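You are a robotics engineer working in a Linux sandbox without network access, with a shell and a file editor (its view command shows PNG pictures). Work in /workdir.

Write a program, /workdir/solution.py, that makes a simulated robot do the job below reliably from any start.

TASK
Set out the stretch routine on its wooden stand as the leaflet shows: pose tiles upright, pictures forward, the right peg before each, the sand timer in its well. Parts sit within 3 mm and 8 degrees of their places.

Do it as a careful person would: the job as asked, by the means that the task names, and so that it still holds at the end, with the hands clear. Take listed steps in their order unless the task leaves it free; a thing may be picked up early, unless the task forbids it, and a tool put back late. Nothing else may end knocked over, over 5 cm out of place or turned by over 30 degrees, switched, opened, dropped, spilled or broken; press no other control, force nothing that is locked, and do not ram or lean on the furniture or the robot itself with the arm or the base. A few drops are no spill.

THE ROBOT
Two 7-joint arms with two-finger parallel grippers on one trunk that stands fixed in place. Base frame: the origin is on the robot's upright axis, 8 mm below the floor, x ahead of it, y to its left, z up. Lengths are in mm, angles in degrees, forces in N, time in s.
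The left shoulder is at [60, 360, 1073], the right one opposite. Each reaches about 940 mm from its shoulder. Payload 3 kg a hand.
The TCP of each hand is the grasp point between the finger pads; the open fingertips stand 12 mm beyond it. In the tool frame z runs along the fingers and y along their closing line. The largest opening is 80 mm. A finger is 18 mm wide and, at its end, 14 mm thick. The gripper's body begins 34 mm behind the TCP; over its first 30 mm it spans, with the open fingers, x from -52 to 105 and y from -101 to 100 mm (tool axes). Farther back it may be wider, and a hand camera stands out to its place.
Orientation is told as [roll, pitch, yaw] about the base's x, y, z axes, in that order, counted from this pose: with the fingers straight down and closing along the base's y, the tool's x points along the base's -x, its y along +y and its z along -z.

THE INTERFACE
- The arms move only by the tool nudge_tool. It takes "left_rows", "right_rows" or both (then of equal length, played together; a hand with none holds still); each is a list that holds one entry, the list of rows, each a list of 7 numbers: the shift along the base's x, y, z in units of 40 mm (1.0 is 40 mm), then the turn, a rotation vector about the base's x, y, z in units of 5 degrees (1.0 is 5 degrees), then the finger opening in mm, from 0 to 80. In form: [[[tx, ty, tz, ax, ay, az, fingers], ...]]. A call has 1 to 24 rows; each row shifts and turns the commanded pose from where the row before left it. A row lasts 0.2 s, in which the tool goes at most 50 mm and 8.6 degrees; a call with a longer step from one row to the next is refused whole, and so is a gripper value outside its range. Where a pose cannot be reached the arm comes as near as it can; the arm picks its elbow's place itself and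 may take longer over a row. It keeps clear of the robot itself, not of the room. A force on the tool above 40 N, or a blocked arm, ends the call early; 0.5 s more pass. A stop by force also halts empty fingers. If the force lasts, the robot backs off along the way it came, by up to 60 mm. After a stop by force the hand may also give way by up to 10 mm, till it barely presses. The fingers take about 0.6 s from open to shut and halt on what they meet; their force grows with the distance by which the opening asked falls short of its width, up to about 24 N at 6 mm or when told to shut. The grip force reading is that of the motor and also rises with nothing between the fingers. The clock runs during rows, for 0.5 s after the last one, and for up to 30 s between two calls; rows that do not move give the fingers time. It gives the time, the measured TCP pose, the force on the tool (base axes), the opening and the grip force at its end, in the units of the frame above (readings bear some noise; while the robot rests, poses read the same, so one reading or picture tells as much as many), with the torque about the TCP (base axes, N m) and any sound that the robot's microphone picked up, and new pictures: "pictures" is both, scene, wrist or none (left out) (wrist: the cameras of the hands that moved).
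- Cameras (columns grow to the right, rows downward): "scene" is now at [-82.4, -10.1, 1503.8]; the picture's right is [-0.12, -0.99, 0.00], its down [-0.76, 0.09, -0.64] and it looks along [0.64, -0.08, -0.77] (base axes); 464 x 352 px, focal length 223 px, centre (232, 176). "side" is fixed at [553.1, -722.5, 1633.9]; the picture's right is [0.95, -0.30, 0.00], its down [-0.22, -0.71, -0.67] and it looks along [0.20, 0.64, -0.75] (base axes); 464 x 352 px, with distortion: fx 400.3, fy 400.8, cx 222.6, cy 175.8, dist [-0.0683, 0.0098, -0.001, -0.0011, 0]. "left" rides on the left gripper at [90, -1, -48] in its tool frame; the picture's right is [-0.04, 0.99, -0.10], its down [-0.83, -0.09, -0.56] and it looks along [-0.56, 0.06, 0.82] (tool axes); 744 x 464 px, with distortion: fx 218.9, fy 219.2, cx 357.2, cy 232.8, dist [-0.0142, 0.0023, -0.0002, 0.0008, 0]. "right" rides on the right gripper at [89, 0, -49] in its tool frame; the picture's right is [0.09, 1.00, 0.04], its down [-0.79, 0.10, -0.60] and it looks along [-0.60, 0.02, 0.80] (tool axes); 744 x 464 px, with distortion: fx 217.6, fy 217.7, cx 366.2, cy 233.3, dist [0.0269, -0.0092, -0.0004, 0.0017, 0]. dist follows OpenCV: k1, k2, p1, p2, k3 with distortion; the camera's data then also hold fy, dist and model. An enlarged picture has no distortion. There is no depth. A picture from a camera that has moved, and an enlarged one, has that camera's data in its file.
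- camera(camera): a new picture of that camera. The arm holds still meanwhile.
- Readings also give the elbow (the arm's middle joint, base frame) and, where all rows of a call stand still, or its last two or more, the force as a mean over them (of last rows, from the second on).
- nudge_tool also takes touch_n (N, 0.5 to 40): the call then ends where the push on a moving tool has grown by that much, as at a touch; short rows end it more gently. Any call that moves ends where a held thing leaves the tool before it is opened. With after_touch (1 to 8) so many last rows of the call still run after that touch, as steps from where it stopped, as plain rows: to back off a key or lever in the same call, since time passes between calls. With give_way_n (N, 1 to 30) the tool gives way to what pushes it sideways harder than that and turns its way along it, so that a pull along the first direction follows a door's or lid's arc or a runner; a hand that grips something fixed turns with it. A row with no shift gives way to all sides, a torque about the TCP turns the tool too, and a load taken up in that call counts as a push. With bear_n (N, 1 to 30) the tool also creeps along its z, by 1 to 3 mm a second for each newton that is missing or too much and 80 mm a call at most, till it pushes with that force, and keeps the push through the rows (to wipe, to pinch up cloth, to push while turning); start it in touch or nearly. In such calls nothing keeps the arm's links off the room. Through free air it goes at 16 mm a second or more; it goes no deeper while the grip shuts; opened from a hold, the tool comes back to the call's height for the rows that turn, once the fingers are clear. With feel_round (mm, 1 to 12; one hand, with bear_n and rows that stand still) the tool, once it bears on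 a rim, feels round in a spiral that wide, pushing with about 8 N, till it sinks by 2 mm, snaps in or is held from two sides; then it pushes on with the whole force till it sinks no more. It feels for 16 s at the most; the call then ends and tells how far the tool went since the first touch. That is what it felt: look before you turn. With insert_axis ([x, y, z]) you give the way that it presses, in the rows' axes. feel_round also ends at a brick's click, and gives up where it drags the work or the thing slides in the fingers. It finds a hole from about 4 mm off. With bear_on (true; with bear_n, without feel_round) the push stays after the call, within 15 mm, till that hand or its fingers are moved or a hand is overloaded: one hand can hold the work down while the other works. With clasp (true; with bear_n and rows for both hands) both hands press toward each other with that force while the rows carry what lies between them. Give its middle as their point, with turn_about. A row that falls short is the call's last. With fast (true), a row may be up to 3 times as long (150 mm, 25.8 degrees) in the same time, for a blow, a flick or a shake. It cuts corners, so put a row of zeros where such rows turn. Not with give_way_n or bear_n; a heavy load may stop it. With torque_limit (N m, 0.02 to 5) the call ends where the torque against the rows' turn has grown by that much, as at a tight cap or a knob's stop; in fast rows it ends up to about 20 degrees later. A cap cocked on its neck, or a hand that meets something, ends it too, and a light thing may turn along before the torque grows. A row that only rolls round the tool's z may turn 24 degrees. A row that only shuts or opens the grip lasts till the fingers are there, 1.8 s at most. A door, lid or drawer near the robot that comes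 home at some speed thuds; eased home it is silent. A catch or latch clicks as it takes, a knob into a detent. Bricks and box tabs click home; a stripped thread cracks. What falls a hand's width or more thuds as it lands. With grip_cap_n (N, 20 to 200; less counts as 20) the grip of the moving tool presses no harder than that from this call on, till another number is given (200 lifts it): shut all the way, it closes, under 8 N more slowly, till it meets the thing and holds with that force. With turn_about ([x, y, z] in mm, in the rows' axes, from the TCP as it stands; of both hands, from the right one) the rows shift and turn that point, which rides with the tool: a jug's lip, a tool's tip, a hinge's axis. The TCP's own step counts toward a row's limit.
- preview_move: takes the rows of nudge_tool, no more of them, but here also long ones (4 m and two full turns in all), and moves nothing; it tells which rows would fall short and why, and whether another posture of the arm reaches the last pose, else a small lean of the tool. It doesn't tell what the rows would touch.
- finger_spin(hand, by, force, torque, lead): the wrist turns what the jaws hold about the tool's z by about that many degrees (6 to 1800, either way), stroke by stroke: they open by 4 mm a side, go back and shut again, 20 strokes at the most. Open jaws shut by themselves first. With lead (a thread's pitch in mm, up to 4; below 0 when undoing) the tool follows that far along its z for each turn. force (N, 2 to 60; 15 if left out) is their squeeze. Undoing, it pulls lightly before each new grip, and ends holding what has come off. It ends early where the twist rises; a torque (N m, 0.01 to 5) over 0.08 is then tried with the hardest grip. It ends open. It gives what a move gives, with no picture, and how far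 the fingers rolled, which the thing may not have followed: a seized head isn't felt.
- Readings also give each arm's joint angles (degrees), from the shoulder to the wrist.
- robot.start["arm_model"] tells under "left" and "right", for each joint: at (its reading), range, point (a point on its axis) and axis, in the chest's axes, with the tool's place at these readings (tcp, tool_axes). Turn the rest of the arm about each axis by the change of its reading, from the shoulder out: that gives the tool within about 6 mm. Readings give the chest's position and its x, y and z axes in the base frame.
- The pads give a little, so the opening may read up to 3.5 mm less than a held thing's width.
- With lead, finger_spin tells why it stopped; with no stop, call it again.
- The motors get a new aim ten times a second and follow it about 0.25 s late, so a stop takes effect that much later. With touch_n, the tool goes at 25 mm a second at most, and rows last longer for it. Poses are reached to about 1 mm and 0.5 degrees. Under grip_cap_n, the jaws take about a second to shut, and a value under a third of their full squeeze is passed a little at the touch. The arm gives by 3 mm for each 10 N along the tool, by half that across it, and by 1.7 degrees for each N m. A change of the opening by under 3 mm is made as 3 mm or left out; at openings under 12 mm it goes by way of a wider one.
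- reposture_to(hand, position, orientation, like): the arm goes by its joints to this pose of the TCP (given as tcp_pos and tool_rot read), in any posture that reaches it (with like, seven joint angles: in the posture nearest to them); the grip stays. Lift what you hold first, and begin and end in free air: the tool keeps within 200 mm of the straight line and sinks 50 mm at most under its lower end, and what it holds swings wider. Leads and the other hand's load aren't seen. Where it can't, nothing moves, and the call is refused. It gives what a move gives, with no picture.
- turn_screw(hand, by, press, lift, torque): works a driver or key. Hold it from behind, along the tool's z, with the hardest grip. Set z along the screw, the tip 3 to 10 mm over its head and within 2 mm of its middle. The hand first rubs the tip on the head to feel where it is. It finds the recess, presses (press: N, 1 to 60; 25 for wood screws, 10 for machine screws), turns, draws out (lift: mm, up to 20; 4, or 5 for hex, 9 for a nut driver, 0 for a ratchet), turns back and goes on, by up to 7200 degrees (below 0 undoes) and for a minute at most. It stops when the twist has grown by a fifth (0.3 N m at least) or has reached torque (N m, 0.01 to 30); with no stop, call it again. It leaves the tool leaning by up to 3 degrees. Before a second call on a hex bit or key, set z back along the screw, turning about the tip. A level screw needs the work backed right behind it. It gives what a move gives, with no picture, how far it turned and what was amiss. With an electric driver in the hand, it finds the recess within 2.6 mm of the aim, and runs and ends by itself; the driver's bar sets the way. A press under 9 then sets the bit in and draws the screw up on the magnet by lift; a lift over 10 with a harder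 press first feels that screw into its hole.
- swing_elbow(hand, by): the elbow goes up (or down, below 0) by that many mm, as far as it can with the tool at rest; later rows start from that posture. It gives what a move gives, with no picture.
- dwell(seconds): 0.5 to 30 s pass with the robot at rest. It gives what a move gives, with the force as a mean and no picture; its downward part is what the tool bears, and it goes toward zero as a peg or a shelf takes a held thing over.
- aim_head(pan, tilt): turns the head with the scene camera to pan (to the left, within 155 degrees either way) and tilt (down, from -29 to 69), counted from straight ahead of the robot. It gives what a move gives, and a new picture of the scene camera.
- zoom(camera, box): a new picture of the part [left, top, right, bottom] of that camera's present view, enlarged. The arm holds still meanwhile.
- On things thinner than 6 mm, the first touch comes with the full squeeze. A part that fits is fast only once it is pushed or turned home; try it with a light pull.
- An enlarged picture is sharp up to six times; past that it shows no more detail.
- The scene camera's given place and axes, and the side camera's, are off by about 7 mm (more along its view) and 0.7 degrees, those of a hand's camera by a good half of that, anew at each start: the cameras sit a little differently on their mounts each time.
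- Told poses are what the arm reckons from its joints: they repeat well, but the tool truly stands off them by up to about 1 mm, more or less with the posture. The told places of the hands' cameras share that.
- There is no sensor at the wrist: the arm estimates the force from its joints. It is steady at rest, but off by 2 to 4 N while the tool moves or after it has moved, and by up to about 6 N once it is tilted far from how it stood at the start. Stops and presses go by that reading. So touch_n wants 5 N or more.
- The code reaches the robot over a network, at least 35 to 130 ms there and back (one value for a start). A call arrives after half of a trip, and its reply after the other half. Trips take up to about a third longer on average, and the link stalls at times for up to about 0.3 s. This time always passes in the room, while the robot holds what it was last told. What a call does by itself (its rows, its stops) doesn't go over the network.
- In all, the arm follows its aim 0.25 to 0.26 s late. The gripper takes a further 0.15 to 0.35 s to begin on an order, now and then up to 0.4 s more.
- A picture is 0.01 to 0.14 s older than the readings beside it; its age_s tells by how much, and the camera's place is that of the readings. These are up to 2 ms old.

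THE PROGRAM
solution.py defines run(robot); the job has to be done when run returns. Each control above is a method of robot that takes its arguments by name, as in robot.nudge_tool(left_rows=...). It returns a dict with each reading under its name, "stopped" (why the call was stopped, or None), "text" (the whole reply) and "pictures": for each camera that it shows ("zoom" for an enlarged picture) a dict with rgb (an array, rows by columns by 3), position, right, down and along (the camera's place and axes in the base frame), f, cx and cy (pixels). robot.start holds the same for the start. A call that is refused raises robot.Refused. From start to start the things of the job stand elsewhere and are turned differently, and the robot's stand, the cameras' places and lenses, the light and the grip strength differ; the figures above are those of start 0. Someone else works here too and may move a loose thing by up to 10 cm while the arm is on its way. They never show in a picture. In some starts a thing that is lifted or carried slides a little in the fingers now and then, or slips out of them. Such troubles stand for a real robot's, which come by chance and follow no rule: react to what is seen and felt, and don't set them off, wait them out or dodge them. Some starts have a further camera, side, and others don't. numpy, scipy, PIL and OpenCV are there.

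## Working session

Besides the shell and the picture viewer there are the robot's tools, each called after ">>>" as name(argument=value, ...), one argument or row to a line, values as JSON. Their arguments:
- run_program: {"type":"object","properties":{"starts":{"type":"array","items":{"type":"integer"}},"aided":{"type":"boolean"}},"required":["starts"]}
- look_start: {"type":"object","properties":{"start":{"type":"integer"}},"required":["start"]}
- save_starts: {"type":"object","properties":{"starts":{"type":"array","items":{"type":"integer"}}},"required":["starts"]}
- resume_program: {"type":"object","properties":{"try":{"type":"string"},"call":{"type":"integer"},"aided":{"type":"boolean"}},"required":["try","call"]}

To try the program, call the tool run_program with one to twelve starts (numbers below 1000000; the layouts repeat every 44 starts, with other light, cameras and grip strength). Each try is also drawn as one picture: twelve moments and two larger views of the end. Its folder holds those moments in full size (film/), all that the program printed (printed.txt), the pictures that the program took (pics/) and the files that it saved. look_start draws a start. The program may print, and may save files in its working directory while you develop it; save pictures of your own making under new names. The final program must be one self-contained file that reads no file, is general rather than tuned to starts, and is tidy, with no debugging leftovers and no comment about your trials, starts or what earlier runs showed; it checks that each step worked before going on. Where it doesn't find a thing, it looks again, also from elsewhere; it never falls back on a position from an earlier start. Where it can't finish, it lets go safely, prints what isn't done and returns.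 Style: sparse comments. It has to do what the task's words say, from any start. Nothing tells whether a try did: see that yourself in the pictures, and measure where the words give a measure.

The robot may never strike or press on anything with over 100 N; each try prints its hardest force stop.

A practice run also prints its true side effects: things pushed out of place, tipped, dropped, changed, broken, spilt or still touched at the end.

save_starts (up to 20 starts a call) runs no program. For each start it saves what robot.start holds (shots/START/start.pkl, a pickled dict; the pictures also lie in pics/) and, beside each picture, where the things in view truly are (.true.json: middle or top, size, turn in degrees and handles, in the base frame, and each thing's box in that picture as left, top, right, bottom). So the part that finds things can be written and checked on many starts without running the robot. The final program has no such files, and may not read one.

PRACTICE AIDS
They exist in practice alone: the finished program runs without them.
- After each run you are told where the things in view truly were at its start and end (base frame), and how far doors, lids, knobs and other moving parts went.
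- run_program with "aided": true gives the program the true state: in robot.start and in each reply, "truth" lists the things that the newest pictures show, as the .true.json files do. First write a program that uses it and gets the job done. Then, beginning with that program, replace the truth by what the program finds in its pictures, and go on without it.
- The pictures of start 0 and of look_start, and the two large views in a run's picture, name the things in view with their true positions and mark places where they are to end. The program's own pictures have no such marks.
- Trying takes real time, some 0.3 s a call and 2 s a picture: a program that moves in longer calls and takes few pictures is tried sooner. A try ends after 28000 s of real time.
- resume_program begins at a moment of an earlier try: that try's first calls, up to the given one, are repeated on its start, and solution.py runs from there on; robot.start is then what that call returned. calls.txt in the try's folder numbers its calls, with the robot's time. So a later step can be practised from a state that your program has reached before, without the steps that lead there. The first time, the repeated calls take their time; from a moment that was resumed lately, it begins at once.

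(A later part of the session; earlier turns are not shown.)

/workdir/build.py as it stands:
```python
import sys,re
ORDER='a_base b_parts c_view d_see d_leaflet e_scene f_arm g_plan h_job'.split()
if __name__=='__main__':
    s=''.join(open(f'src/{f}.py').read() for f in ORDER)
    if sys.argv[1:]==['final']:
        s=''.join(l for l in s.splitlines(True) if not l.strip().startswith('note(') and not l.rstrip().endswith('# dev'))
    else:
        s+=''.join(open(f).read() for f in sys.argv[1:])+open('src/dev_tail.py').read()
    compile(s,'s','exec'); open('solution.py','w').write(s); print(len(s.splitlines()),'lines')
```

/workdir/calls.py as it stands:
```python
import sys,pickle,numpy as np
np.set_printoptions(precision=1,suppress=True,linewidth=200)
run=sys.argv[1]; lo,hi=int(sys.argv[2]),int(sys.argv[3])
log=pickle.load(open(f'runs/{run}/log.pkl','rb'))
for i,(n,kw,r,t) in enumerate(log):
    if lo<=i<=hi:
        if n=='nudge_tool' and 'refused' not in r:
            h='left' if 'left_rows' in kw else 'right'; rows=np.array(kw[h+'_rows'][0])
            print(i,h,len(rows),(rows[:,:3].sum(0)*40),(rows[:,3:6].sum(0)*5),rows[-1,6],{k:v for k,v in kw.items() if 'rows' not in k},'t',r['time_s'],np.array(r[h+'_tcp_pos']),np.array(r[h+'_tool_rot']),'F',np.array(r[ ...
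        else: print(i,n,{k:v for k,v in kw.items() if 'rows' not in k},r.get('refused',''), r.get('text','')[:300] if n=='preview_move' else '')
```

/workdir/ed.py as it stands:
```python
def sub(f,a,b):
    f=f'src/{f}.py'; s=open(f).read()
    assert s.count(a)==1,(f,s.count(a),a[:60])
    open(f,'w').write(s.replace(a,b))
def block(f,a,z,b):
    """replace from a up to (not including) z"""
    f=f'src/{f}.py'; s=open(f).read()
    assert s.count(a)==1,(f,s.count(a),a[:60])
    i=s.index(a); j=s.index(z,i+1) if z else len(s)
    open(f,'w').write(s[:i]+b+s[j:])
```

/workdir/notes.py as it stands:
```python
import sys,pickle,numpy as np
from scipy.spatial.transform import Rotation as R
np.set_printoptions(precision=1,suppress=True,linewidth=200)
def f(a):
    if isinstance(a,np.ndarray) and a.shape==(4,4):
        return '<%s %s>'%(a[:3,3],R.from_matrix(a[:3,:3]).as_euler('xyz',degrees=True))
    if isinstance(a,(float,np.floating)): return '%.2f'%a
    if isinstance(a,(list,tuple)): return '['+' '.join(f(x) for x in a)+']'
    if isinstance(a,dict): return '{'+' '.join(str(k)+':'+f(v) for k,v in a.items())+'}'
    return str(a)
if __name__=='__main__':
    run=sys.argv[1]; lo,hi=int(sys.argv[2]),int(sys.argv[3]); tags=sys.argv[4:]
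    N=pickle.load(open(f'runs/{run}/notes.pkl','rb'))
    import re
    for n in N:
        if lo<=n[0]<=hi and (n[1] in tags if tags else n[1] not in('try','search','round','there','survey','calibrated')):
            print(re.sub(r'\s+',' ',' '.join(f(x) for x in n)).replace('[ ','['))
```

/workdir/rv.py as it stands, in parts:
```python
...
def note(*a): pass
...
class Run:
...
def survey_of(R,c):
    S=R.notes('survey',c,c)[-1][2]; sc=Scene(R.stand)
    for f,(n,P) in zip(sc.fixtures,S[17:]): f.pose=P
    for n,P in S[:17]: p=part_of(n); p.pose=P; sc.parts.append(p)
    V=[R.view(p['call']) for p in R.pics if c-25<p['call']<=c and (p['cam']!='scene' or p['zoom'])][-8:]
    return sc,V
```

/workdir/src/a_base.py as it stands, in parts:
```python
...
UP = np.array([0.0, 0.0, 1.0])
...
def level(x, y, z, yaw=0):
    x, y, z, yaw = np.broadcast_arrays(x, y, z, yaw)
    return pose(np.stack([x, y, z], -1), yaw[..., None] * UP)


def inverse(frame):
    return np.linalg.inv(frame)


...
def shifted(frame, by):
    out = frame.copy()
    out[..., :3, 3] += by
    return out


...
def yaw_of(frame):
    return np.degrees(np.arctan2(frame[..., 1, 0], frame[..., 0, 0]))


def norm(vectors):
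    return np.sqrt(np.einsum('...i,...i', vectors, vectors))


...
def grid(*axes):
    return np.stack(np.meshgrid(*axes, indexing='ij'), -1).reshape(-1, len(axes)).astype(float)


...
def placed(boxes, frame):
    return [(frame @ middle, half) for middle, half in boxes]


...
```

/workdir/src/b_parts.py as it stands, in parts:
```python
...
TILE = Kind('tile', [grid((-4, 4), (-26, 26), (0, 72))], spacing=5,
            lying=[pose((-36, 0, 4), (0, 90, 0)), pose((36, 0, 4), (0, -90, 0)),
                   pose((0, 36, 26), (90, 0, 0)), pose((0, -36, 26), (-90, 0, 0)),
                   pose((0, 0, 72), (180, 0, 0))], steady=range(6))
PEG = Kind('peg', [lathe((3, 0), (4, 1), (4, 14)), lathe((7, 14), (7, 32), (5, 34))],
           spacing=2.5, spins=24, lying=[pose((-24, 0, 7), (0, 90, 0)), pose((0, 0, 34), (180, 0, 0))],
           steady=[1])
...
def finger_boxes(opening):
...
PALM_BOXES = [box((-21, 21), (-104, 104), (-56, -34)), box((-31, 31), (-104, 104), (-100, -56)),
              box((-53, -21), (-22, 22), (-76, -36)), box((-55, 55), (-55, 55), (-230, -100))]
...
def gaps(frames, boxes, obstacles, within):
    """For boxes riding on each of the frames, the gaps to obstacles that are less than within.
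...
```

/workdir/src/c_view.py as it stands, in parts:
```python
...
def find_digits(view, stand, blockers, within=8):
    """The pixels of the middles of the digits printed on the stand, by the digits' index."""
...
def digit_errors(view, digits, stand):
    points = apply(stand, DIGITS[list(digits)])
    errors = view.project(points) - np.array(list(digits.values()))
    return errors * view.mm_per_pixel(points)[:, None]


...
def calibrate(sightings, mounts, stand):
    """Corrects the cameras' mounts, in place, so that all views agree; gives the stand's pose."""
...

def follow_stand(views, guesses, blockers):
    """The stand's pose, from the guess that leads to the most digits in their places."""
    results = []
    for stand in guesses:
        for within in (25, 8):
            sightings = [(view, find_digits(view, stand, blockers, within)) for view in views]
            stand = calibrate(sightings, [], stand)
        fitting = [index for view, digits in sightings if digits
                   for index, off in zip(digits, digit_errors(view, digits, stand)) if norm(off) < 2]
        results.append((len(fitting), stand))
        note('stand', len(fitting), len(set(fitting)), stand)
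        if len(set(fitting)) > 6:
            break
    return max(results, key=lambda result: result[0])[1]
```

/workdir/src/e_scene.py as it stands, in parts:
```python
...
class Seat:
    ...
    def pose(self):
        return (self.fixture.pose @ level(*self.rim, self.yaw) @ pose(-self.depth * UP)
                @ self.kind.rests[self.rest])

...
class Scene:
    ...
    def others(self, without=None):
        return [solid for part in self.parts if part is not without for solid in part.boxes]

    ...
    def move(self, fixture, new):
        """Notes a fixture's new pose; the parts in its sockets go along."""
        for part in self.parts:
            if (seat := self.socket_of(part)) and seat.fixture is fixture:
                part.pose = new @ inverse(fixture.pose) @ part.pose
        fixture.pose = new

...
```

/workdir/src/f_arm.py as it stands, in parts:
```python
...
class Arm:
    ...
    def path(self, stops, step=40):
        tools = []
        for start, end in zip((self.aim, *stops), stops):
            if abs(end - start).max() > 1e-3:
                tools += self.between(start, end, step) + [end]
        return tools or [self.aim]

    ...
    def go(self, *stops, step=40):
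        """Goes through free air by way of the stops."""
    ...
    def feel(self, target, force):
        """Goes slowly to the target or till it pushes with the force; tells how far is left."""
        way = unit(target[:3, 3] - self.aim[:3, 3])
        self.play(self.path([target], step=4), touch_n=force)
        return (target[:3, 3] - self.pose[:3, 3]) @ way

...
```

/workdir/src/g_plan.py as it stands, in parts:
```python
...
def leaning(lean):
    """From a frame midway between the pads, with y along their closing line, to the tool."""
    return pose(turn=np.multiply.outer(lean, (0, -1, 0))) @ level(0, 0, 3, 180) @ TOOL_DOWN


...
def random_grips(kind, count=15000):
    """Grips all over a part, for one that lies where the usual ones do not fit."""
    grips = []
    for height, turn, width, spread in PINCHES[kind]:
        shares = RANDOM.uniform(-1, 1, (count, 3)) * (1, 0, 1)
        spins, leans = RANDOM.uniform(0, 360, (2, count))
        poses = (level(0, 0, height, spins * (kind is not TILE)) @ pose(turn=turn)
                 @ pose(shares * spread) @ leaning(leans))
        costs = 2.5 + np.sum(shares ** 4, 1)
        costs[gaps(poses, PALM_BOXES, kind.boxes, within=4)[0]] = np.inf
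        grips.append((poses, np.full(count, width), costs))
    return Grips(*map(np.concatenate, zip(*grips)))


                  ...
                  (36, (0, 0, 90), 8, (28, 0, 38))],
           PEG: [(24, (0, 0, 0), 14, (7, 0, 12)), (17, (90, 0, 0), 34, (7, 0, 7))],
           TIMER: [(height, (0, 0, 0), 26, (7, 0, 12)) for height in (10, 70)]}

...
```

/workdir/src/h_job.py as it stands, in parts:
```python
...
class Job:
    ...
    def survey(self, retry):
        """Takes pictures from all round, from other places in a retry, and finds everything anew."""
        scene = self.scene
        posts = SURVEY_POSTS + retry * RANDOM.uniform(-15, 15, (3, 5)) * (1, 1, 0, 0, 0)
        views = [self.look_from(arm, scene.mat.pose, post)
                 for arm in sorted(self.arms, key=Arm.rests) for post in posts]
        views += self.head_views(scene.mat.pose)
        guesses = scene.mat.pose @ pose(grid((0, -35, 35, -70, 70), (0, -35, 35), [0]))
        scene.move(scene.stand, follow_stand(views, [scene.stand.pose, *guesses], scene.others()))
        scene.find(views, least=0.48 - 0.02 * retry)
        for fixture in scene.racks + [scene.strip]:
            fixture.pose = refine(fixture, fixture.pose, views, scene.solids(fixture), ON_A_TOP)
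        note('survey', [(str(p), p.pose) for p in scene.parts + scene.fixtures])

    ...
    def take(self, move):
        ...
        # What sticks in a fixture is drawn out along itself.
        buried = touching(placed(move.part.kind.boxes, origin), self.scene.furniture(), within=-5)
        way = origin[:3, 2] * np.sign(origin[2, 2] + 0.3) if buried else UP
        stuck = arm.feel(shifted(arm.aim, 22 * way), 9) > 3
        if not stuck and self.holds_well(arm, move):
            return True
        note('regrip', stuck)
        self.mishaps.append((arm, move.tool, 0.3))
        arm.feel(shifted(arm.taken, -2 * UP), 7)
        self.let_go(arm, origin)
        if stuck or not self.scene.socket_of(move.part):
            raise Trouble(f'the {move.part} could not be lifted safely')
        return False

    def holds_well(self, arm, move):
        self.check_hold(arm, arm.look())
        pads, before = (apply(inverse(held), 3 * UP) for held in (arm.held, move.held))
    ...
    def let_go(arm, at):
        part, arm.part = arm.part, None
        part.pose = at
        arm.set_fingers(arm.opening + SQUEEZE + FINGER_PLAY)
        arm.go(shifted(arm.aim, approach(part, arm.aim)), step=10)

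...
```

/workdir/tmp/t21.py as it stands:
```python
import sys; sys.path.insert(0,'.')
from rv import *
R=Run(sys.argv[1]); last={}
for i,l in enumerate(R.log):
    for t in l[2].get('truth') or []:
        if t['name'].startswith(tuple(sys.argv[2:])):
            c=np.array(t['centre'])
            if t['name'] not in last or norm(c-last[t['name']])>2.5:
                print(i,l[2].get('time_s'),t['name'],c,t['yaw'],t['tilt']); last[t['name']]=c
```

```bash
cd /workdir && export OMP_NUM_THREADS=1; python tmp/t21.py 017_start98 cobra 'side bend' | awk '$1>400' | head -12; python calls.py 017_start98 869 886 | cut -c1-200; python notes.py 017_start98 868 910 stand | cut -c1-100; python notes.py 017_start98 40 850 stand | tail -4
```

```text
758 1323.1 side bend pose tile [ 710. -104.  860.] -95.0 1
863 1546.2 cobra pose tile [795. 110. 888.] -96.0 0
864 1547.0 cobra pose tile [798. 111. 888.] -96.0 0
865 1549.7 cobra pose tile [806.  93. 888.] -98.0 0
865 1549.7 side bend pose tile [ 711. -118.  860.] -98.0 0
1062 1917.3 cobra pose tile [811.  93. 888.] -92.0 0
1062 1917.3 side bend pose tile [ 743. -127.  860.] -92.0 8
1066 1920.9 side bend pose tile [ 740. -127.  860.] -92.0 0
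1136 2086.6 cobra pose tile [815.  90. 888.] -93.0 0
1201 2217.3 cobra pose tile [821. 100. 888.] -91.0 3
1201 2217.3 side bend pose tile [ 750. -121.  860.] -91.0 2
1202 2218.5 cobra pose tile [827. 102. 888.] -87.0 1
869 right 20 [ 17.8 -29.8  20. ] [-58.6 -23.7 114.9] 20.0 {} t 1562.8 [ 781.9 -174.   966.3] [ -0.3  30.3 176.2] F [-2.4 -0.8 -0.9] w 20.1  
870 right 4 [-1.4 -0.5 -0.4] [-0.2  0.3 -0. ] 20.0 {} t 1564.2 [ 780.2 -174.4  965.6] [  0.2  29.8 176.4] F [-2.  -0.7  0.1] w 20.1  
871 camera {'camera': 'right'}  
872 right 7 [-144.5   89.4    0.1] [ 0.  -0.1  0. ] 20.0 {} t 1566.3 [635.5 -85.3 965.8] [  0.2  29.8 176.4] F [-0.7  0.8  0.6] w 20.1  
873 camera {'camera': 'right'}  
874 right 7 [-108.  -123.2    0. ] [ 0.  -0.1  0. ] 20.0 {} t 1568.3 [ 528.  -208.5  965.3] [  0.2  29.8 176.4] F [-0.6 -1.2 -0.5] w 20.1  
875 camera {'camera': 'right'}  
876 right 17 [-127.9 -291.6  134.3] [ 24.   28.4 -82.5] 20.0 {} t 1572.4 [ 400.5 -500.7 1100.3] [ 0.2 -0.2 89.8] F [-1.8  0.6  1.1] w 20.1  
877 left 18 [ 398.6 -395.2 -134.1] [ 22.  -31.5 -89.4] 0.0 {} t 1576.6 [798.1 105.5 965.3] [ -0.2  29.7 176.2] F [-2.6  1.  -0.3] w 0.0  
878 camera {'camera': 'left'}  
879 left 7 [-154.7  -70.4    0.2] [-0.1 -0.1  0. ] 0.0 {} t 1578.7 [643.4  35.3 965.1] [ -0.1  29.9 176.3] F [-2.4  1.  -0.9] w 0.0  
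880 left 4 [ 0.3 -0.6  0.8] [-0.1 -0.1 -0. ] 0.0 {} t 1580.0 [643.5  34.5 966.3] [ -0.1  29.9 176.3] F [-2.2  2.3 -0.7] w 0.0  
881 camera {'camera': 'left'}  
882 left 7 [-91.4 136.2  -0.1] [-0. -0. -0.] 0.0 {} t 1582.1 [552.7 170.9 966.1] [  0.   30.2 176.3] F [-2.2 -0.9 -0.5] w 0.0  
883 camera {'camera': 'left'}  
884 left 18 [-152.4  329.1  134.1] [-22.   31.5  89.5] 0.0 {} t 1586.4 [ 400.8  499.4 1100.7] [  0.   0. -90.] F [-2.6 -0.1  1.9] w 0.0  
885 left 4 [-0.8  0.6 -0.7] [0. 0. 0.] 0.0 {} t 1587.8 [ 400.4  499.9 1099.3] [  0.    0.1 -90. ] F [-2.  -0.1  1.4] w 0.0  
886 camera {'camera': 'scene'}  
888 stand 7 2 <[684.3 -35.5 816.4] [0. 0. -8.2]>
888 stand 7 2 <[684.3 -35.5 816.4] [0. 0. -8.2]>
888 stand 0 0 <[677.5 -62.7 815.9] [0. 0. -3.7]>
888 stand 0 0 <[682. 7.2 815.9] [0. 0. -3.7]>
888 stand 0 0 <[644.8 -25.5 815.9] [0. 0. -3.7]>
888 stand 0 0 <[642.6 -60.4 815.9] [0. 0. -3.7]>
888 stand 0 0 <[647.1 9.4 815.9] [0. 0. -3.7]>
888 stand 0 0 <[714.7 -30. 815.9] [0. 0. -3.7]>
888 stand 0 0 <[712.4 -64.9 815.9] [0. 0. -3.7]>
888 stand 0 0 <[716.9 4.9 815.9] [0. 0. -3.7]>
888 stand 9 3 <[621.6 -26. 787.8] [0. 0. -8.1]>
888 stand 0 0 <[607.6 -58.2 815.9] [0. 0. -3.7]>
888 stand 0 0 <[612.1 11.7 815.9] [0. 0. -3.7]>
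888 stand 0 0 <[749.6 -32.3 815.9] [0. 0. -3.7]>
888 stand 0 0 <[747.3 -67.2 815.9] [0. 0. -3.7]>
888 stand 0 0 <[751.8 2.7 815.9] [0. 0. -3.7]>
908 stand 20 4 <[621.6 -25.7 787.8] [0. 0. -8.2]>
908 stand 26 6 <[684.3 -35. 816.1] [0. 0. -8.1]>
908 stand 25 6 <[684.3 -35. 816. ] [0. 0. -8.1]>
908 stand 0 0 <[682. 7.2 815.9] [0. 0. -3.7]>
908 stand 0 0 <[644.8 -25.5 815.9] [0. 0. -3.7]>
908 stand 0 0 <[642.6 -60.4 815.9] [0. 0. -3.7]>
908 stand 0 0 <[647.1 9.4 815.9] [0. 0. -3.7]>
908 stand 26 6 <[684.3 -35. 816.1] [0. 0. -8.1]>
908 stand 0 0 <[712.4 -64.9 815.9] [0. 0. -3.7]>
908 stand 0 0 <[716.9 4.9 815.9] [0. 0. -3.7]>
908 stand 20 4 <[621.6 -25.7 787.8] [0. 0. -8.2]>
908 stand 0 0 <[607.6 -58.2 815.9] [0. 0. -3.7]>
908 stand 0 0 <[612.1 11.7 815.9] [0. 0. -3.7]>
908 stand 5 2 <[747.8 -44.7 844. ] [0. 0. -8.3]>
908 stand 1 1 <[747.3 -67.2 815.9] [0. 0. -3.7]>
908 stand 0 0 <[751.8 2.7 815.9] [0. 0. -3.7]>
749 stand 20 7 <[680. -27.5 815.5] [0. 0. -3.7]>
783 stand 20 7 <[677.7 -24.9 815.6] [0. 0. -4.4]>
817 stand 19 7 <[677.7 -24.9 815.5] [0. 0. -4.4]>
850 stand 18 7 <[677.7 -25.2 815.6] [0. 0. -4.5]>
```

```bash
cd /workdir && export OMP_NUM_THREADS=1; cat > tmp/t42.py <<'EOF'
import sys; sys.path.insert(0,'.')
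from rv import *
R=Run(sys.argv[1]); lo,hi=int(sys.argv[2]),int(sys.argv[3]); at=np.array([float(x) for x in sys.argv[4:7]]); last=None
for i,l in enumerate(R.log[lo:hi],lo):
    s=[(t['name'][:9],t['centre'],t['tilt']) for t in l[2].get('truth') or [] if norm(np.array(t['centre'])-at)<float((sys.argv[7:] or [25])[0])]
    if s and s!=last: print(i,s); last=s
EOF
python tmp/t42.py 017_start98 780 868 742 -110 872; python calls.py 017_start98 1052 1068 | cut -c1-200; python look.py '017_start98:850:black peg'; cat look.py | head -30
```

```text
780 [('breath pe', [741.0, -108.0, 871.0], 0)]
831 [('breath pe', [743.0, -112.0, 874.0], 6)]
832 [('breath pe', [743.0, -112.0, 874.0], 4)]
860 [('breath pe', [743.0, -112.0, 873.0], 3)]
863 [('breath pe', [742.0, -112.0, 873.0], 3)]
864 [('breath pe', [743.0, -110.0, 873.0], 3)]
865 [('breath pe', [744.0, -127.0, 873.0], 1)]
866 [('breath pe', [744.0, -127.0, 873.0], 3)]
1052 right 4 [ 0.6  0.1 -8.2] [-0.1  0.   0. ] 30.0 {} t 1897.3 [ 568.  -125.8  873. ] [ -0.2  20.  176.2] F [-1.7 -1.7  1. ] w 30.3  
1053 right 8 [ -0.1   0.  -21.2] [-0.1  0.  -0. ] 30.0 {'touch_n': 8} t 1899.5 [ 568.1 -125.5  851.8] [ -0.2  20.  176.1] F [-1.3 -1.6  1.7] w 30.3  
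1054 right 2 [0. 0. 0.] [-0. -0. -0.] 6.0 {} t 1900.9 [ 568.  -125.3  851.9] [  0.3  20.1 176.3] F [-1.1 -1.8  0.8] w 12.9  
1055 camera {'camera': 'right'}  
1056 zoom {'camera': 'right', 'box': [242, 266, 481, 416]}  
1057 right 8 [ 0.   0.1 22. ] [ 0. -0.  0.] 6.0 {'touch_n': 9} t 1903.4 [ 567.8 -125.7  873.5] [  0.3  20.1 176.3] F [-3.6 -0.7 -2.5] w 12.9  
1058 camera {'camera': 'right'}  
1059 zoom {'camera': 'right', 'box': [241, 267, 481, 417]}  
1060 right 24 [53.8  1.2 34. ] [ 27.8  11.6 -76. ] 6.0 {} t 1909.2 [ 621.4 -124.5  907.7] [-11.6  -4.1  96.8] F [-0.8 -1.2 -0.9] w 12.9  
1061 right 24 [7.9 9.2 0. ] [  18.4   52.2 -157.5] 6.0 {} t 1914.5 [ 628.1 -115.3  907.1] [ -0.1  20.3 -68.2] F [-4.  -0.6  0.4] w 12.9  
1062 right 11 [113.7  -7.3  11.6] [-0. -0. -0.] 6.0 {} t 1917.3 [ 740.6 -122.8  918.6] [ -0.3  20.3 -68.1] F [-8.2 -2.1 -1.4] w 12.9  
1063 right 4 [2.4 0.3 0.8] [-0.1 -0.3 -0.2] 6.0 {} t 1918.7 [ 742.1 -121.9  919. ] [ -0.3  20.3 -68.5] F [-10.   -2.9  -1.2] w 12.9  
1064 camera {'camera': 'right'}  
1065 zoom {'camera': 'right', 'box': [242, 267, 482, 416]}  
1066 right 6 [ 0.  0. 22.] [-0.  0. -0.] 6.0 {} t 1920.9 [ 743.7 -121.9  941.6] [  0.2  20.1 -68.4] F [-0.4 -1.7  0.5] w 12.9  
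1067 right 4 [-1.6  0.  -0.6] [0.  0.5 0.1] 6.0 {} t 1922.2 [ 742.5 -121.8  941.2] [  0.2  20.1 -68.4] F [-0.2 -1.7  0.9] w 12.9  
1068 right 24 [-117.3    1.9  -33.2] [ -3.8 -33.9  87. ] 6.0 {} t 1928.3 [ 625.4 -119.7  908.3] [ 9.2 -7.2 22.3] F [-1.4 -0.9 -0.7] w 12.9  
017_start98:850:black peg kit [ 69. -79.  64.] X 743.0 up [-0.04  0.01  1.  ] axis [ 0.03 -0.02  1.  ] err [ 0.1  1.1 -1.2] 4
import sys
from rv import *
# look.py RUN:SURVEYCALL:NAME ... -> best views of part with fit
ims=[]
for a in sys.argv[1:]:
    run,call,name=a.split(':'); R=Run(run); sc,V=survey_of(R,int(call)); T=[t for v in V[::-1] for t in v.pic['reply'].get('truth') or []]
    for p in sc.parts:
        if str(p)==name and p.pose is not None and (not sc.socket_of(p,2.5) or p.kind is TILE):
            L=inverse(sc.mat.pose)@p.pose; off,t=truth_off(globals(),p,T); h=apply(p.pose,p.kind.heart)
            print(a,'kit',apply(L,p.kind.heart).round(),'X',h[0].round(),'up',L[2,:3].round(2),'axis',L[:3,2].round(2),'err',None if off is None else off.round(1),t and t['tilt'])
            W=sorted(V,key=lambda v:-v.sees(apply(p.pose,p.kind.corners),sc.solids(p)).mean()+.1*v.mm_per_pixel(h))[:4]
            for v in W:
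                k=400/(200/v.mm_per_pixel(h)); m=v.project(h); A=np.array([[k,0,200-k*m[0]],[0,k,150-k*m[1]]])
                im=cv2.warpAffine((v.rgb/v.camera.grey*105).clip(0,255).astype(np.uint8),A,(400,300),flags=cv2.INTER_CUBIC)
                for q in Outline(p,p.pose[None],v,sc.solids(p)).pixels: cv2.circle(im,tuple(int(x) for x in ((q*k+A[:,2])*8).round()),7,(0,255,0),-1,cv2.LINE_AA,3)
                ims.append(im)
mont(ims,'tmp/a.png',4)
```

```bash
cd /workdir && export OMP_NUM_THREADS=1; python look.py '017_start98:395:white peg' '017_start98:525:white peg' '017_start98:749:white peg'
```

```text
017_start98:395:white peg kit [-56.  63.   7.] X 628.0 up [-1.  0.  0.] axis [1. 0. 0.] err [-0.5  0.1 -0.1] 90
017_start98:525:white peg kit [-22. 101.   7.] X 664.0 up [-1.  0.  0.] axis [ 0.56 -0.83  0.  ] err [-0.4 -0.1 -0.1] 90
017_start98:749:white peg kit [  77. -150.   59.] X 747.0 up [-1. -0.  0.] axis [ 0.13 -0.99  0.  ] err [ 0.2  0.  -0.5] 90
```

View /workdir/tmp/a.png

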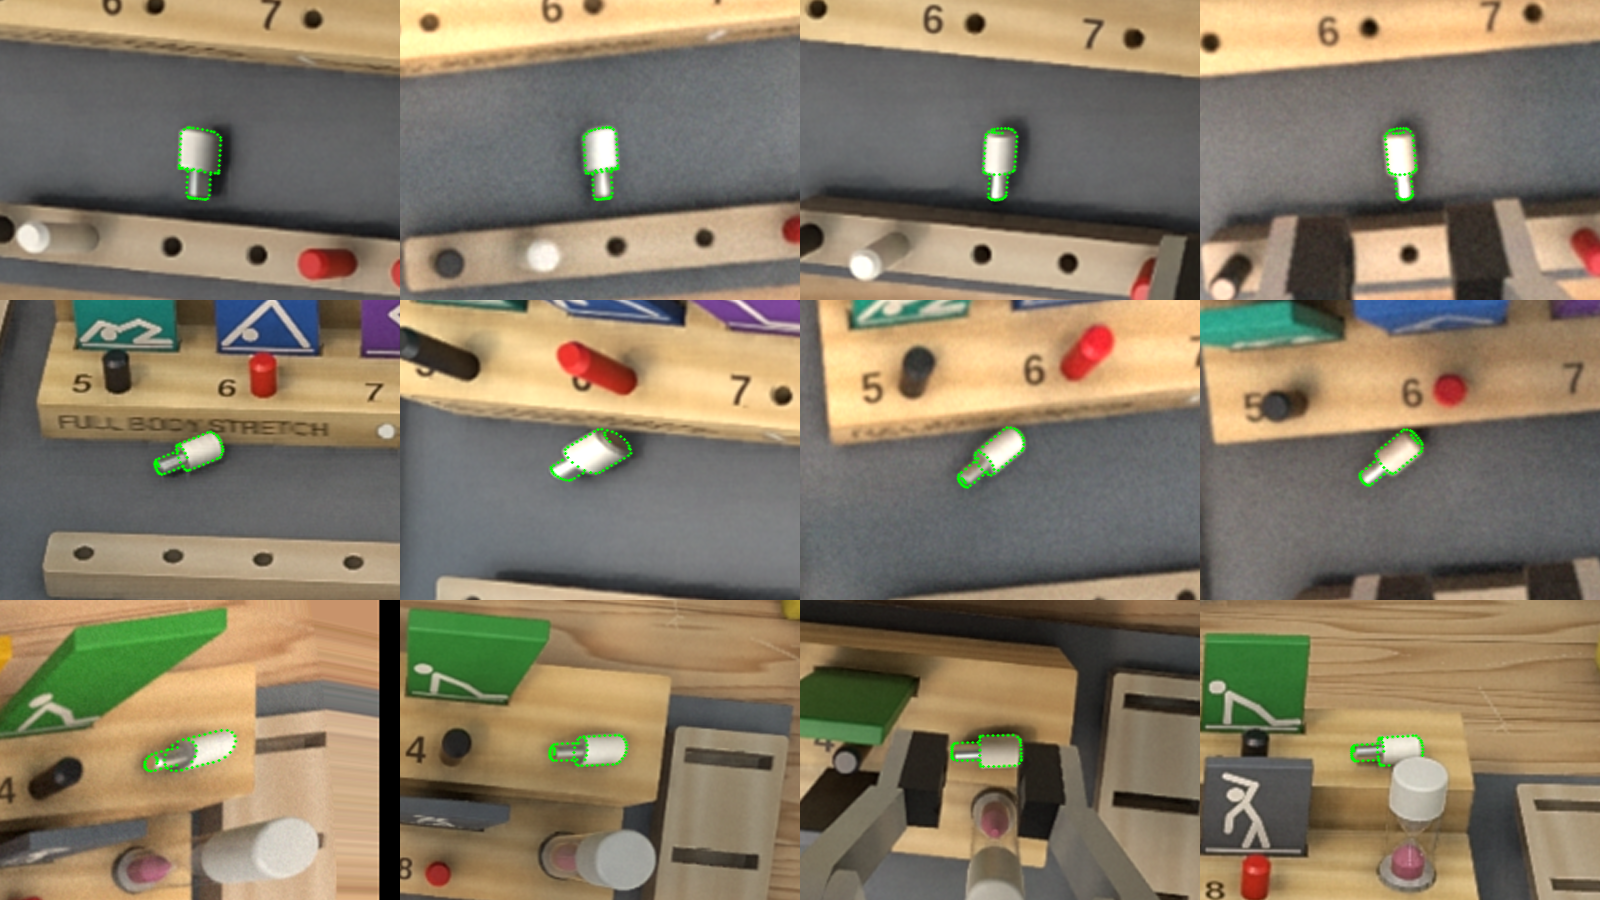

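```bash
cd /workdir && export OMP_NUM_THREADS=1; python summ.py 017_start103 | cut -c1-200 | head -40; python tmp/t21.py 017_start103 'right twist' | head -20; c=$(python notes.py 017_start103 1400 1500 stand | tail -1 | cut -d' ' -f1); python look.py "017_start103:$c:yellow tile"
```

```text
== 017_start103
55 pink tile c2.4 r w52 l10 ->stand g(0,52.2) FAIL !68 the pink tile has slipped out of the fingers [survey 87 missing []]
87 pink tile c2.9 r w52 l3 ->stand g(0,52.2) (drop) FAIL !101 the pink tile has slipped out of the fingers [survey 121 missing []]
121 pink tile c4.9 r w52 l7 ->stand g(-0,51.1) !STUCK !135 the pink tile could not be lifted safely [survey 156 missing []]
156 pink tile c6.4 r w52 l6 ->stand g(0,51.1) ERR@167[-4.   0.3 -2.1] ERR@170[ 1.5  1.1 -3. ] FAIL ERR@176[ 1.7  2.1 -3.4] ERR@179[ 1.   1.9 -3.3] -2 -3 ok !184 the pink tile met something above its s
202 !DRAG pink tile c1.2 l by [ 16. -89.] pressed 7.1 F[-0. -0.  1.] dragged -0.3 F[-0.  2.  0.] [survey 232 missing ['black peg']]
232 pink tile c12.4 l w72 l18 ->rack g(0,72.2) ERR@243[ 0.9  0.3 -2.1] ERR@245[ 1.6 -0.5 -2.6] ERR@248[ 1.5  0.1 -2.1] -1 ok
276 pink tile c1.0 l w52 l30 ->stand g(1,52.2) (drop) FAIL !291 the pink tile has slipped out of the fingers [survey 311 missing []]
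358 yellow tile c2.1 r w52 l28 ->stand g(0,52.2) SLIDE@371[ 7.  0. 13.] ERR@371[6.1 1.4 0.7] !REGRIP
374 yellow tile c2.3 r w52 l29 ->stand !379 the yellow tile does not seem to be where it was [survey 400 missing []]
400 green tile c1.1 r w52 l40 ->stand g(-1,52.2) ERR@416[ 0.1  1.9 -1.4] -1 -1 ok
446 teal tile c6.6 r w52 l15 ->rack g(1,51.1) SLIDE@461[-5.  0.  3.] 5 -1 -1 ok
516 purple tile c2.1 l w52 l20 ->stand g(0,51.4) (drop) FAIL !532 the purple tile has slipped out of the fingers [survey 551 missing []]
551 purple tile c12.7 l w72 l20 ->rack g(0,72.2) (drop) FAIL !566 the purple tile has slipped out of the fingers [survey 587 missing []]
587 purple tile c6.0 r w8 l60 ->rack g(-1,8.1) ERR@600[ 0.4  2.3 -0.9] ERR@604[ 0.3  3.2 -0.4] ERR@607[ 0.1  2.8 -0.7] 8 -1 ok
796 black peg c3.3 r w14 l25 ->stand g(1,12.6) SLIDE@813[1. 0. 2.] ERR@813[-1.2  0.9 -1.7] ERR@818[3.2 1.7 2.4] ERR@822[3.2 2.  2. ] 14 PECK14 PECK14 PECK14 PECK14 PECK13 PECK12 PECK12 PECK10 FAIL !84
888 white peg c1.1 l w14 l30 ->stand g(-1,12.9) SLIDE@905[-1.  0.  2.] 0 ok
958 blue tile c2.3 r w52 l40 ->rack g(0,51.1) 9 PECK-0 ok
1197 white peg c1.1 l w14 l30 ->stand g(-0,12.9) FAIL !1211 the white peg has slipped out of the fingers [survey 1231 missing []]
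1371 !DRAG yellow tile c11.4 r by [-47.  17.] pressed 1.0 F[-1. -2.  1.] [survey 1402 missing []] [survey 1422 missing []] [survey 1441 missing []] [survey 1463 missing []] [survey 1485 missing []]
0 0.0 right twist pose tile [ 858. -183.  847.] -84.0 0
166 371.9 right twist pose tile [ 864. -183.  847.] -84.0 11
370 781.9 right twist pose tile [ 874. -181.  859.] -84.0 17
372 783.5 right twist pose tile [ 873. -181.  856.] -84.0 17
373 784.9 right twist pose tile [ 908. -180.  814.] -84.0 109
1379 2618.7 right twist pose tile [ 913. -180.  812.] -84.0 90
017_start103:1485:yellow tile kit [ 149. -255.    1.] X 914.0 up [-0.99  0.01 -0.15] axis [ 0.99  0.03 -0.15] err [ 1.1  0.2 -0.7] 101
```

View /workdir/tmp/a.png

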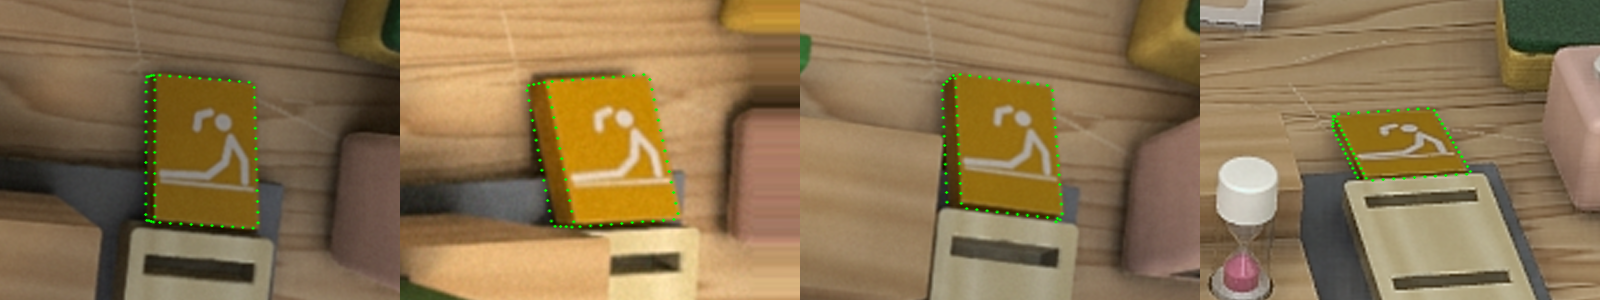

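```bash
cd /workdir && export OMP_NUM_THREADS=1; python summ.py 017_start106 all | sed -E 's/ ERR@[0-9]+\[[^]]*\]//g; s/ \[survey ([0-9]+) missing \[\]\]/ S/g' | cut -c1-170; python summ.py $(cd runs; ls -d 015* 016* 017*) > tmp/s.txt; grep -E '==|REGRIP|STUCK' tmp/s.txt | grep -B1 -E 'REGRIP|STUCK' | grep -v '^--' | cut -c1-150 | grep -v 'black peg'
```

```text
== 017_start106
 S
51 purple tile c1.6 l w52 l20 ->stand g(-0,52.0) -0 ok
72 white sand timer c1.0 r w26 l30 ->stand g(0,25.5) SLIDE@84[-7.  0. 14.] !REGRIP !87 the white sand timer could not be lifted safely S
107 white sand timer c1.0 r w26 l30 ->stand g(0,25.8) -0 ok
128 red peg c18.8 r w14 l20 ->mat g(0,12.7) 0 ok
155 red peg c13.0 l w14 l0 ->mat g(0,12.9) -0 ok
182 red peg c8.2 l w14 l0 ->mat g(-0,12.9) -0 ok g(0,52.0) slid -36 short 3.9 F[ 5.3 -0.1 -0.1] S
242 pink tile c6.0 r w52 l0 ->mat g(-0,52.0) (drop) FAIL !256 the pink tile has slipped out of the fingers S
276 pink tile c4.3 l w52 l40 ->stand g(0,52.0) -0 ok
299 pink tile c2.5 l w52 l0 ->stand g(-0,52.0) -0 ok
325 pink tile c1.0 l w52 l20 ->stand g(0,52.0) 0 ok
347 yellow tile c2.4 l w52 l29 ->stand g(0,52.0) -1 ok
370 green tile c4.0 r w52 l10 ->rack g(0,52.0) -0 ok
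393 green tile c2.7 l w52 l60 ->stand g(0,51.3) -0 ok
417 teal tile c1.0 l w52 l21 ->stand g(0,52.0) -1 -1 ok
440 grey tile c4.8 r w52 l20 ->rack g(-0,51.3) -0 ok
464 orange tile c7.2 r w52 l48 ->stand g(-0,51.3) SLIDE@477[-8.  0.  4.] !REGRIP
480 grey tile c2.4 r w52 l20 ->stand g(-1,51.5) -0 ok
501 orange tile c6.7 r w52 l39 ->rack g(1,52.0) 0 ok
523 orange tile c3.9 r w52 l10 ->rack g(0,52.0) -0 ok
547 orange tile c2.5 l w52 l60 ->stand g(0,51.3) -0 ok
570 red peg c1.1 l w14 l30 ->stand g(-0,12.9) (drop) FAIL !586 the red peg has slipped out of the fingers S
607 red peg c1.1 l w14 l30 ->stand g(-0,13.1) -1 ok
632 white peg c1.1 l w14 l30 ->stand g(0,12.9) (drop) FAIL !648 the white peg has slipped out of the fingers S
667 white peg c1.1 l w14 l30 ->stand g(-0,12.9) -0 ok
693 white peg c1.3 l w14 l30 ->stand g(-0,12.9) -0 ok
718 black peg c2.2 r w14 l30 ->stand g(0,12.9) (drop) FAIL !736 the black peg has slipped out of the fingers S
755 black peg c2.2 r w14 l30 ->stand g(-1,13.1) -1 ok
780 black peg c2.2 r w14 l30 ->stand g(0,13.1) -0 ok
805 black peg c9.4 r w14 l0 ->rack g(0,12.9) 0 ok
831 black peg c4.4 r w14 l25 ->strip g(0,12.7) -1 -1 ok
858 black peg c1.1 l w14 l30 ->stand g(0,13.1) -0 ok
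887 pink tile c2.0 l w52 l30 ->stand g(0,51.5) SLIDE@898[-10.   0.  16.] !REGRIP
901 pink tile c2.2 l w52 l30 ->stand g(0,51.3) -1 ok
922 blue tile c3.3 l w52 l21 ->rack g(0,52.0) -1 ok
943 pink tile c1.9 l w52 l30 ->rack g(-0,51.3) 0 ok
965 blue tile c2.0 l w52 l30 ->stand g(0,51.3) FAIL !980 the blue tile has slipped out of the fingers S
1003 blue tile c1.9 l w52 l20 ->stand g(0,52.0) 13 13 PECK13 PECK12 PECK13 PECK13 PECK13 PECK12 PECK13 PECK13 PECK12 PECK12 PECK13 PECK12 FAIL 7 6 PECK6 PECK-1 ok !1068 t
1090 blue tile c2.4 l w52 l0 ->stand g(-0,51.3) 2 ok
1113 !DRAG red peg c4.1 l by [-12.  22.] pressed 5.5 F[ 4. -4. -0.] dragged 0.0 F[ 3. -4. -2.] S
1143 !DRAG red peg c4.3 l by [-12.  22.] pressed 5.5 F[ 2. -4.  0.] dragged 0.2 F[ 2. -3. -2.] S
1173 blue tile c2.5 l w52 l39 ->stand g(-0,51.3) SLIDE@1189[-6.  0.  5.] -1 ok
1197 !DRAG red peg c4.5 l by [-12.  22.] pressed 6.1 F[ 0. -3. -1.] dragged 0.2 F[ 1. -2. -2.] S
1231 !DRAG red peg c4.5 l by [-19.  16.] pressed 5.7 F[ 1. -3. -1.] dragged 0.2 F[ 1. -3. -1.] S
1262 red peg c11.9 r w34 l28 ->rack g(-0,32.9) 3 ok
1290 red peg c4.4 r w14 l25 ->strip !1295 the red peg does not seem to be where it was S
1316 red peg c4.9 r w14 l25 ->strip g(0,12.7) SLIDE@1338[-2.  0.  1.] -1 -3 ok
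1343 red peg c1.1 l w14 l30 ->stand g(-1,13.1) -0 ok
1373 blue tile c2.6 l w52 l40 ->stand g(-0,51.1) 3 2 ok
1395 pink tile c2.2 l w52 l30 ->stand g(0,51.3) -1 ok
1416 red peg c9.7 l w14 l15 ->mat g(0,12.7) FAIL 1 ok !1448 the red peg met something above its seat S
1467 blue tile c2.8 l w52 l48 ->rack g(1,51.1) -0 ok
1489 white peg c32.6 l w34 l8 ->rack g(-0,32.9)
== 015_start14
204 blue tile c1.9 r w52 l10 ->stand g(1,51.3) SLIDE@213[-2.  0.  7.] !REGRIP
== 016_start57
220 orange tile c9.1 r w52 l6 ->stand g(0,51.0) !STUCK !231 the orange tile could not be lifted safely [survey 252 missing []]
252 orange tile c9.9 r w52 l6 ->rack g(0,50.7) !STUCK !263 the orange tile could not be lifted safely [survey 283 missing []]
667 green tile c2.3 r w52 l38 ->stand g(-0,51.3) !STUCK !681 the green tile could not be lifted safely [survey 699 missing []]
== 016_start62
208 green tile c2.6 l w52 l60 ->stand g(-0,51.2) SLIDE@220[-7.  0.  4.] ERR@220[ 0.2  0.9 -8.6] !REGRIP
== 017_start103
121 pink tile c4.9 r w52 l7 ->stand g(-0,51.1) !STUCK !135 the pink tile could not be lifted safely [survey 156 missing []]
358 yellow tile c2.1 r w52 l28 ->stand g(0,52.2) SLIDE@371[ 7.  0. 13.] ERR@371[6.1 1.4 0.7] !REGRIP
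== 017_start106
72 white sand timer c1.0 r w26 l30 ->stand g(0,25.5) SLIDE@84[-7.  0. 14.] !REGRIP !87 the white sand timer could not be lifted safely [survey 107 mis
464 orange tile c7.2 r w52 l48 ->stand g(-0,51.3) SLIDE@477[-8.  0.  4.] ERR@477[-2.3 -0.1 -8.4] !REGRIP
887 pink tile c2.0 l w52 l30 ->stand g(0,51.5) SLIDE@898[-10.   0.  16.] !REGRIP
== 017_start89
327 green tile c2.0 r w52 l30 ->stand g(0,51.5) SLIDE@340[-6.  0.  9.] !REGRIP
== 017_start94
517 grey tile c2.8 r w52 l30 ->stand g(-0,51.5) SLIDE@531[-7.  0. 13.] !REGRIP
535 grey tile c3.0 r w52 l20 ->stand g(0,51.5) SLIDE@548[3. 0. 9.] !REGRIP
== 017_start98
1183 white peg c4.4 r w14 l25 ->strip g(1,12.6) SLIDE@1200[2. 0. 4.] ERR@1200[ 3.6  0.5 -5.3] !REGRIP !1203 the white peg could not be lifted safely !
```

```bash
cd /workdir && cat > tmp/e2.py <<'EOF'
import sys; sys.path.insert(0,'.')
from ed import *
block('c_view','def follow_stand',None,'''def follow_stand(views, before, blockers):
    """The stand's pose near the one it had, which leads to the most digits in their places."""
    most, best = 0, before
    for stand in before @ pose(grid((0, -30, 30, -60, 60), (0, -35, 35), [0])):
        for within in (25, 8):
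            hiding = placed(blockers, stand @ inverse(before))
            sightings = [(view, find_digits(view, stand, hiding, within)) for view in views]
            stand = calibrate(sightings, [], stand)
        fitting = [index for view, digits in sightings if digits
                   for index, off in zip(digits, digit_errors(view, digits, stand)) if norm(off) < 2]
        note('stand', len(fitting), len(set(fitting)), stand)
        # A fit at another height has taken one row for the other.
        if len(fitting) > most and abs(stand[2, 3] - before[2, 3]) < 10:
            most, best = len(fitting), stand
        if len(set(fitting)) > 6:
            break
    return best
''')
sub('h_job',"""        guesses = scene.mat.pose @ pose(grid((0, -35, 35, -70, 70), (0, -35, 35), [0]))
        scene.move(scene.stand, follow_stand(views, [scene.stand.pose, *guesses], scene.others()))
""","""        scene.move(scene.stand, follow_stand(views, scene.stand.pose, scene.others()))
""")
sub('g_plan',"""        poses = (level(0, 0, height, spins * (kind is not TILE)) @ pose(turn=turn)
                 @ pose(shares * spread) @ leaning(leans))
        costs = 2.5 + np.sum(shares ** 4, 1)
        costs[gaps(poses, PALM_BOXES, kind.boxes, within=4)[0]] = np.inf
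        grips.append((poses, np.full(count, width), costs))
""","""        poses = pose(height * UP, turn) @ pose(shares * spread) @ leaning(leans)
        costs = 2.5 + np.sum(shares ** 4, 1)
        for boxes, room in ((PALM_BOXES, 4), (finger_boxes(width + 4), 1.9)):
            costs[gaps(poses, boxes, kind.boxes, room)[0]] = np.inf
        grips.append((level(0, 0, 0, spins * (kind is not TILE)) @ poses, np.full(count, width), costs))
""")
sub('g_plan',"""           PEG: [(24, (0, 0, 0), 14, (7, 0, 12)), (17, (90, 0, 0), 34, (7, 0, 7))],
""","""           PEG: [(24, (0, 0, 0), 14, (7, 0, 12)), (17, (90, 0, 0), 34, (7, 0, 7)),
                 (2, (0, 0, 0), 8, (7, 0, 5))],
""")
sub('h_job',"""        arm.feel(shifted(arm.taken, -2 * UP), 7)
        self.let_go(arm, origin)
""","""        arm.feel(shifted(arm.taken, -2 * UP), 7)
        if not stuck and (arm.pose @ arm.held)[2, 3] > origin[2, 3] + 3:
            # It does not go back, and would topple if it were let go.
            note('carry on')
            arm.go(shifted(arm.aim, 10 * UP), step=7)
            return True
        self.let_go(arm, origin)
""")
EOF
python tmp/e2.py && python build.py && export OMP_NUM_THREADS=1 && cat > tmp/t43.py <<'EOF'
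import sys; sys.path.insert(0,'.')
import rv
from rv import *
R=Run('017_start98'); sc,_=survey_of(R,850); _,V=survey_of(R,888)
rv.note=lambda *a: print(a[:3],a[3][:3,3].round())
S=follow_stand(V,sc.stand.pose,sc.others()); print(S[:3,3],yaw_of(S))
EOF
python tmp/t43.py | tail -18; time python tmp/t_rec2.py 'CASES[n][5]=="peg"' v | cut -c1-220
```

```text
1838 lines
('stand', 20, 6) [684. -35. 816.]
('stand', 20, 6) [684. -35. 816.]
('stand', 0, 0) [680.  10. 816.]
('stand', 0, 0) [648. -23. 816.]
('stand', 0, 0) [645. -58. 816.]
('stand', 0, 0) [651.  12. 816.]
('stand', 20, 6) [684. -35. 816.]
('stand', 0, 0) [705. -62. 816.]
('stand', 0, 0) [710.   7. 816.]
('stand', 0, 0) [618. -21. 816.]
('stand', 0, 0) [615. -55. 816.]
('stand', 0, 0) [621.  14. 816.]
('stand', 0, 0) [738. -30. 816.]
('stand', 0, 0) [735. -65. 816.]
('stand', 0, 0) [740.   5. 816.]
[684.4  -35.4  815.66] -8.109918644316158
Still running in the background as job /tmp/bash_jobs.1000/bad65373db92 (pid 7467).
```

```bash
tail -n +18 /tmp/bash_jobs.1000/bad65373db92/stdout | cut -c1-200 | head -40
```

```text
[(('peg', 'floor'), 1), (('peg', 'ok'), 480), (('peg', 'open'), 8), (('peg', 'socket'), 201)] max t 36.67785120010376
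ok 1597 s5 peg at [ 77. -24.  59.] X830 up [ 0.2 -1.   0. ] bPr30>4:1.1 bPDRAG[-23.  -9.]:8.5 bPr6>rac1:10.8 bPr25>str0:4.4 bPl30>5:1.1 open 0
ok 1790 s8 peg at [-12.  58.  31.] X815 up [ 0.4 -0.9  0. ] wPl38>2:1.4 wPr30>3:1.1 wPDRAG[-47. -17.]:1.4 wPr23>sta1:12.2 wPr35>str0:4.3 wPl30>7:1.1 open 0
ok 1857 s9 peg at [-63. -43.   7.] X582 up [-1.  -0.1  0. ] bPDRAG[ 13. -22.]:6.2 bPl13>rac1:9.6 bPr25>5:3.1 open 0
ok 873 s13 peg at [-81. -11.   9.] X719 up [ 0.1 -1.   0.2] wPl30>3:1.1 wPDRAG[23.  9.]:2.2 wPl10>rac1:9.2 wPl25>7:3.7 open 0
open 1169 s18 peg at [ -84. -130.    7.] X754 up [ 0.9 -0.5  0. ] wPr3>rac1:16.0 wPr25>str0:9.7 wPl45>7:2.6 open 1
open 1791 s8 peg at [-2. 74. 31.] X827 up [ 0.8 -0.6  0. ] wPl38>2:1.4 wPr30>3:1.1 wPl23>str0:6.4 wPl30>7:1.1 open 1
open 1852 s9 peg at [-24.  22.   7.] X625 up [ 0.8 -0.6  0. ] wPl15>rac1:9.2 wPr25>str0:4.3 wPr30>3:1.1 open 1
open 2338 s17 peg at [-27. 105.  10.] X685 up [ 0. -0. -1.]  -49.]:6.1 bPDRAG[-4. 25.]:6.1 bPDRAG[-4. 25.]:6.1 bPDRAG[-4. 25.]:6.1 bPDRAG[ 4. 25.]:6.1 bPDRAG[-9. 49.]:6.1 open 1
open 2401 s18 peg at [  6. 110.  39.] X818 up [-0.8 -0.4  0.5]  rPDRAG[ 16. -89.]:6.4 rPDRAG[  4. -25.]:6.3 rPDRAG[ -4. -25.]:6.4 rPDRAG[  4. -25.]:6.5 rPDRAG[  4. -25.]:6.4 open 1
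open 2406 s18 peg at [ -71. -135.    7.] X767 up [ 1.  -0.3  0. ] .]:6.6 bPDRAG[ 4. 25.]:6.4 bPDRAG[-9. 49.]:6.6 bPDRAG[  4. -25.]:6.5 bPDRAG[-4. 25.]:6.5 bPDRAG[  4. -25.]:6.7 open 1
open 2407 s18 peg at [ 33. -85.  59.] X865 up [-1.   0.1  0. ] bPl30>5:1.1 bPr20>rac1:11.5 bPr25>str0:4.8 bPr30>4:1.2 open 1
open 660 s10 peg at [ 40. 107.  34.] X727 up [ 0.  0. -1.] 25.]:6.1 wPDRAG[-4. 25.]:6.1 wPDRAG[ 4. 25.]:6.1 wPDRAG[-16. -89.]:6.1 wPDRAG[ 4. 25.]:6.0 wPDRAG[ 4. 25.]:6.1 open 1
```

```bash
cd /workdir && python build.py && grep -c dice solution.py; grep -n truth solution.py
```

```text
1838 lines
4
```

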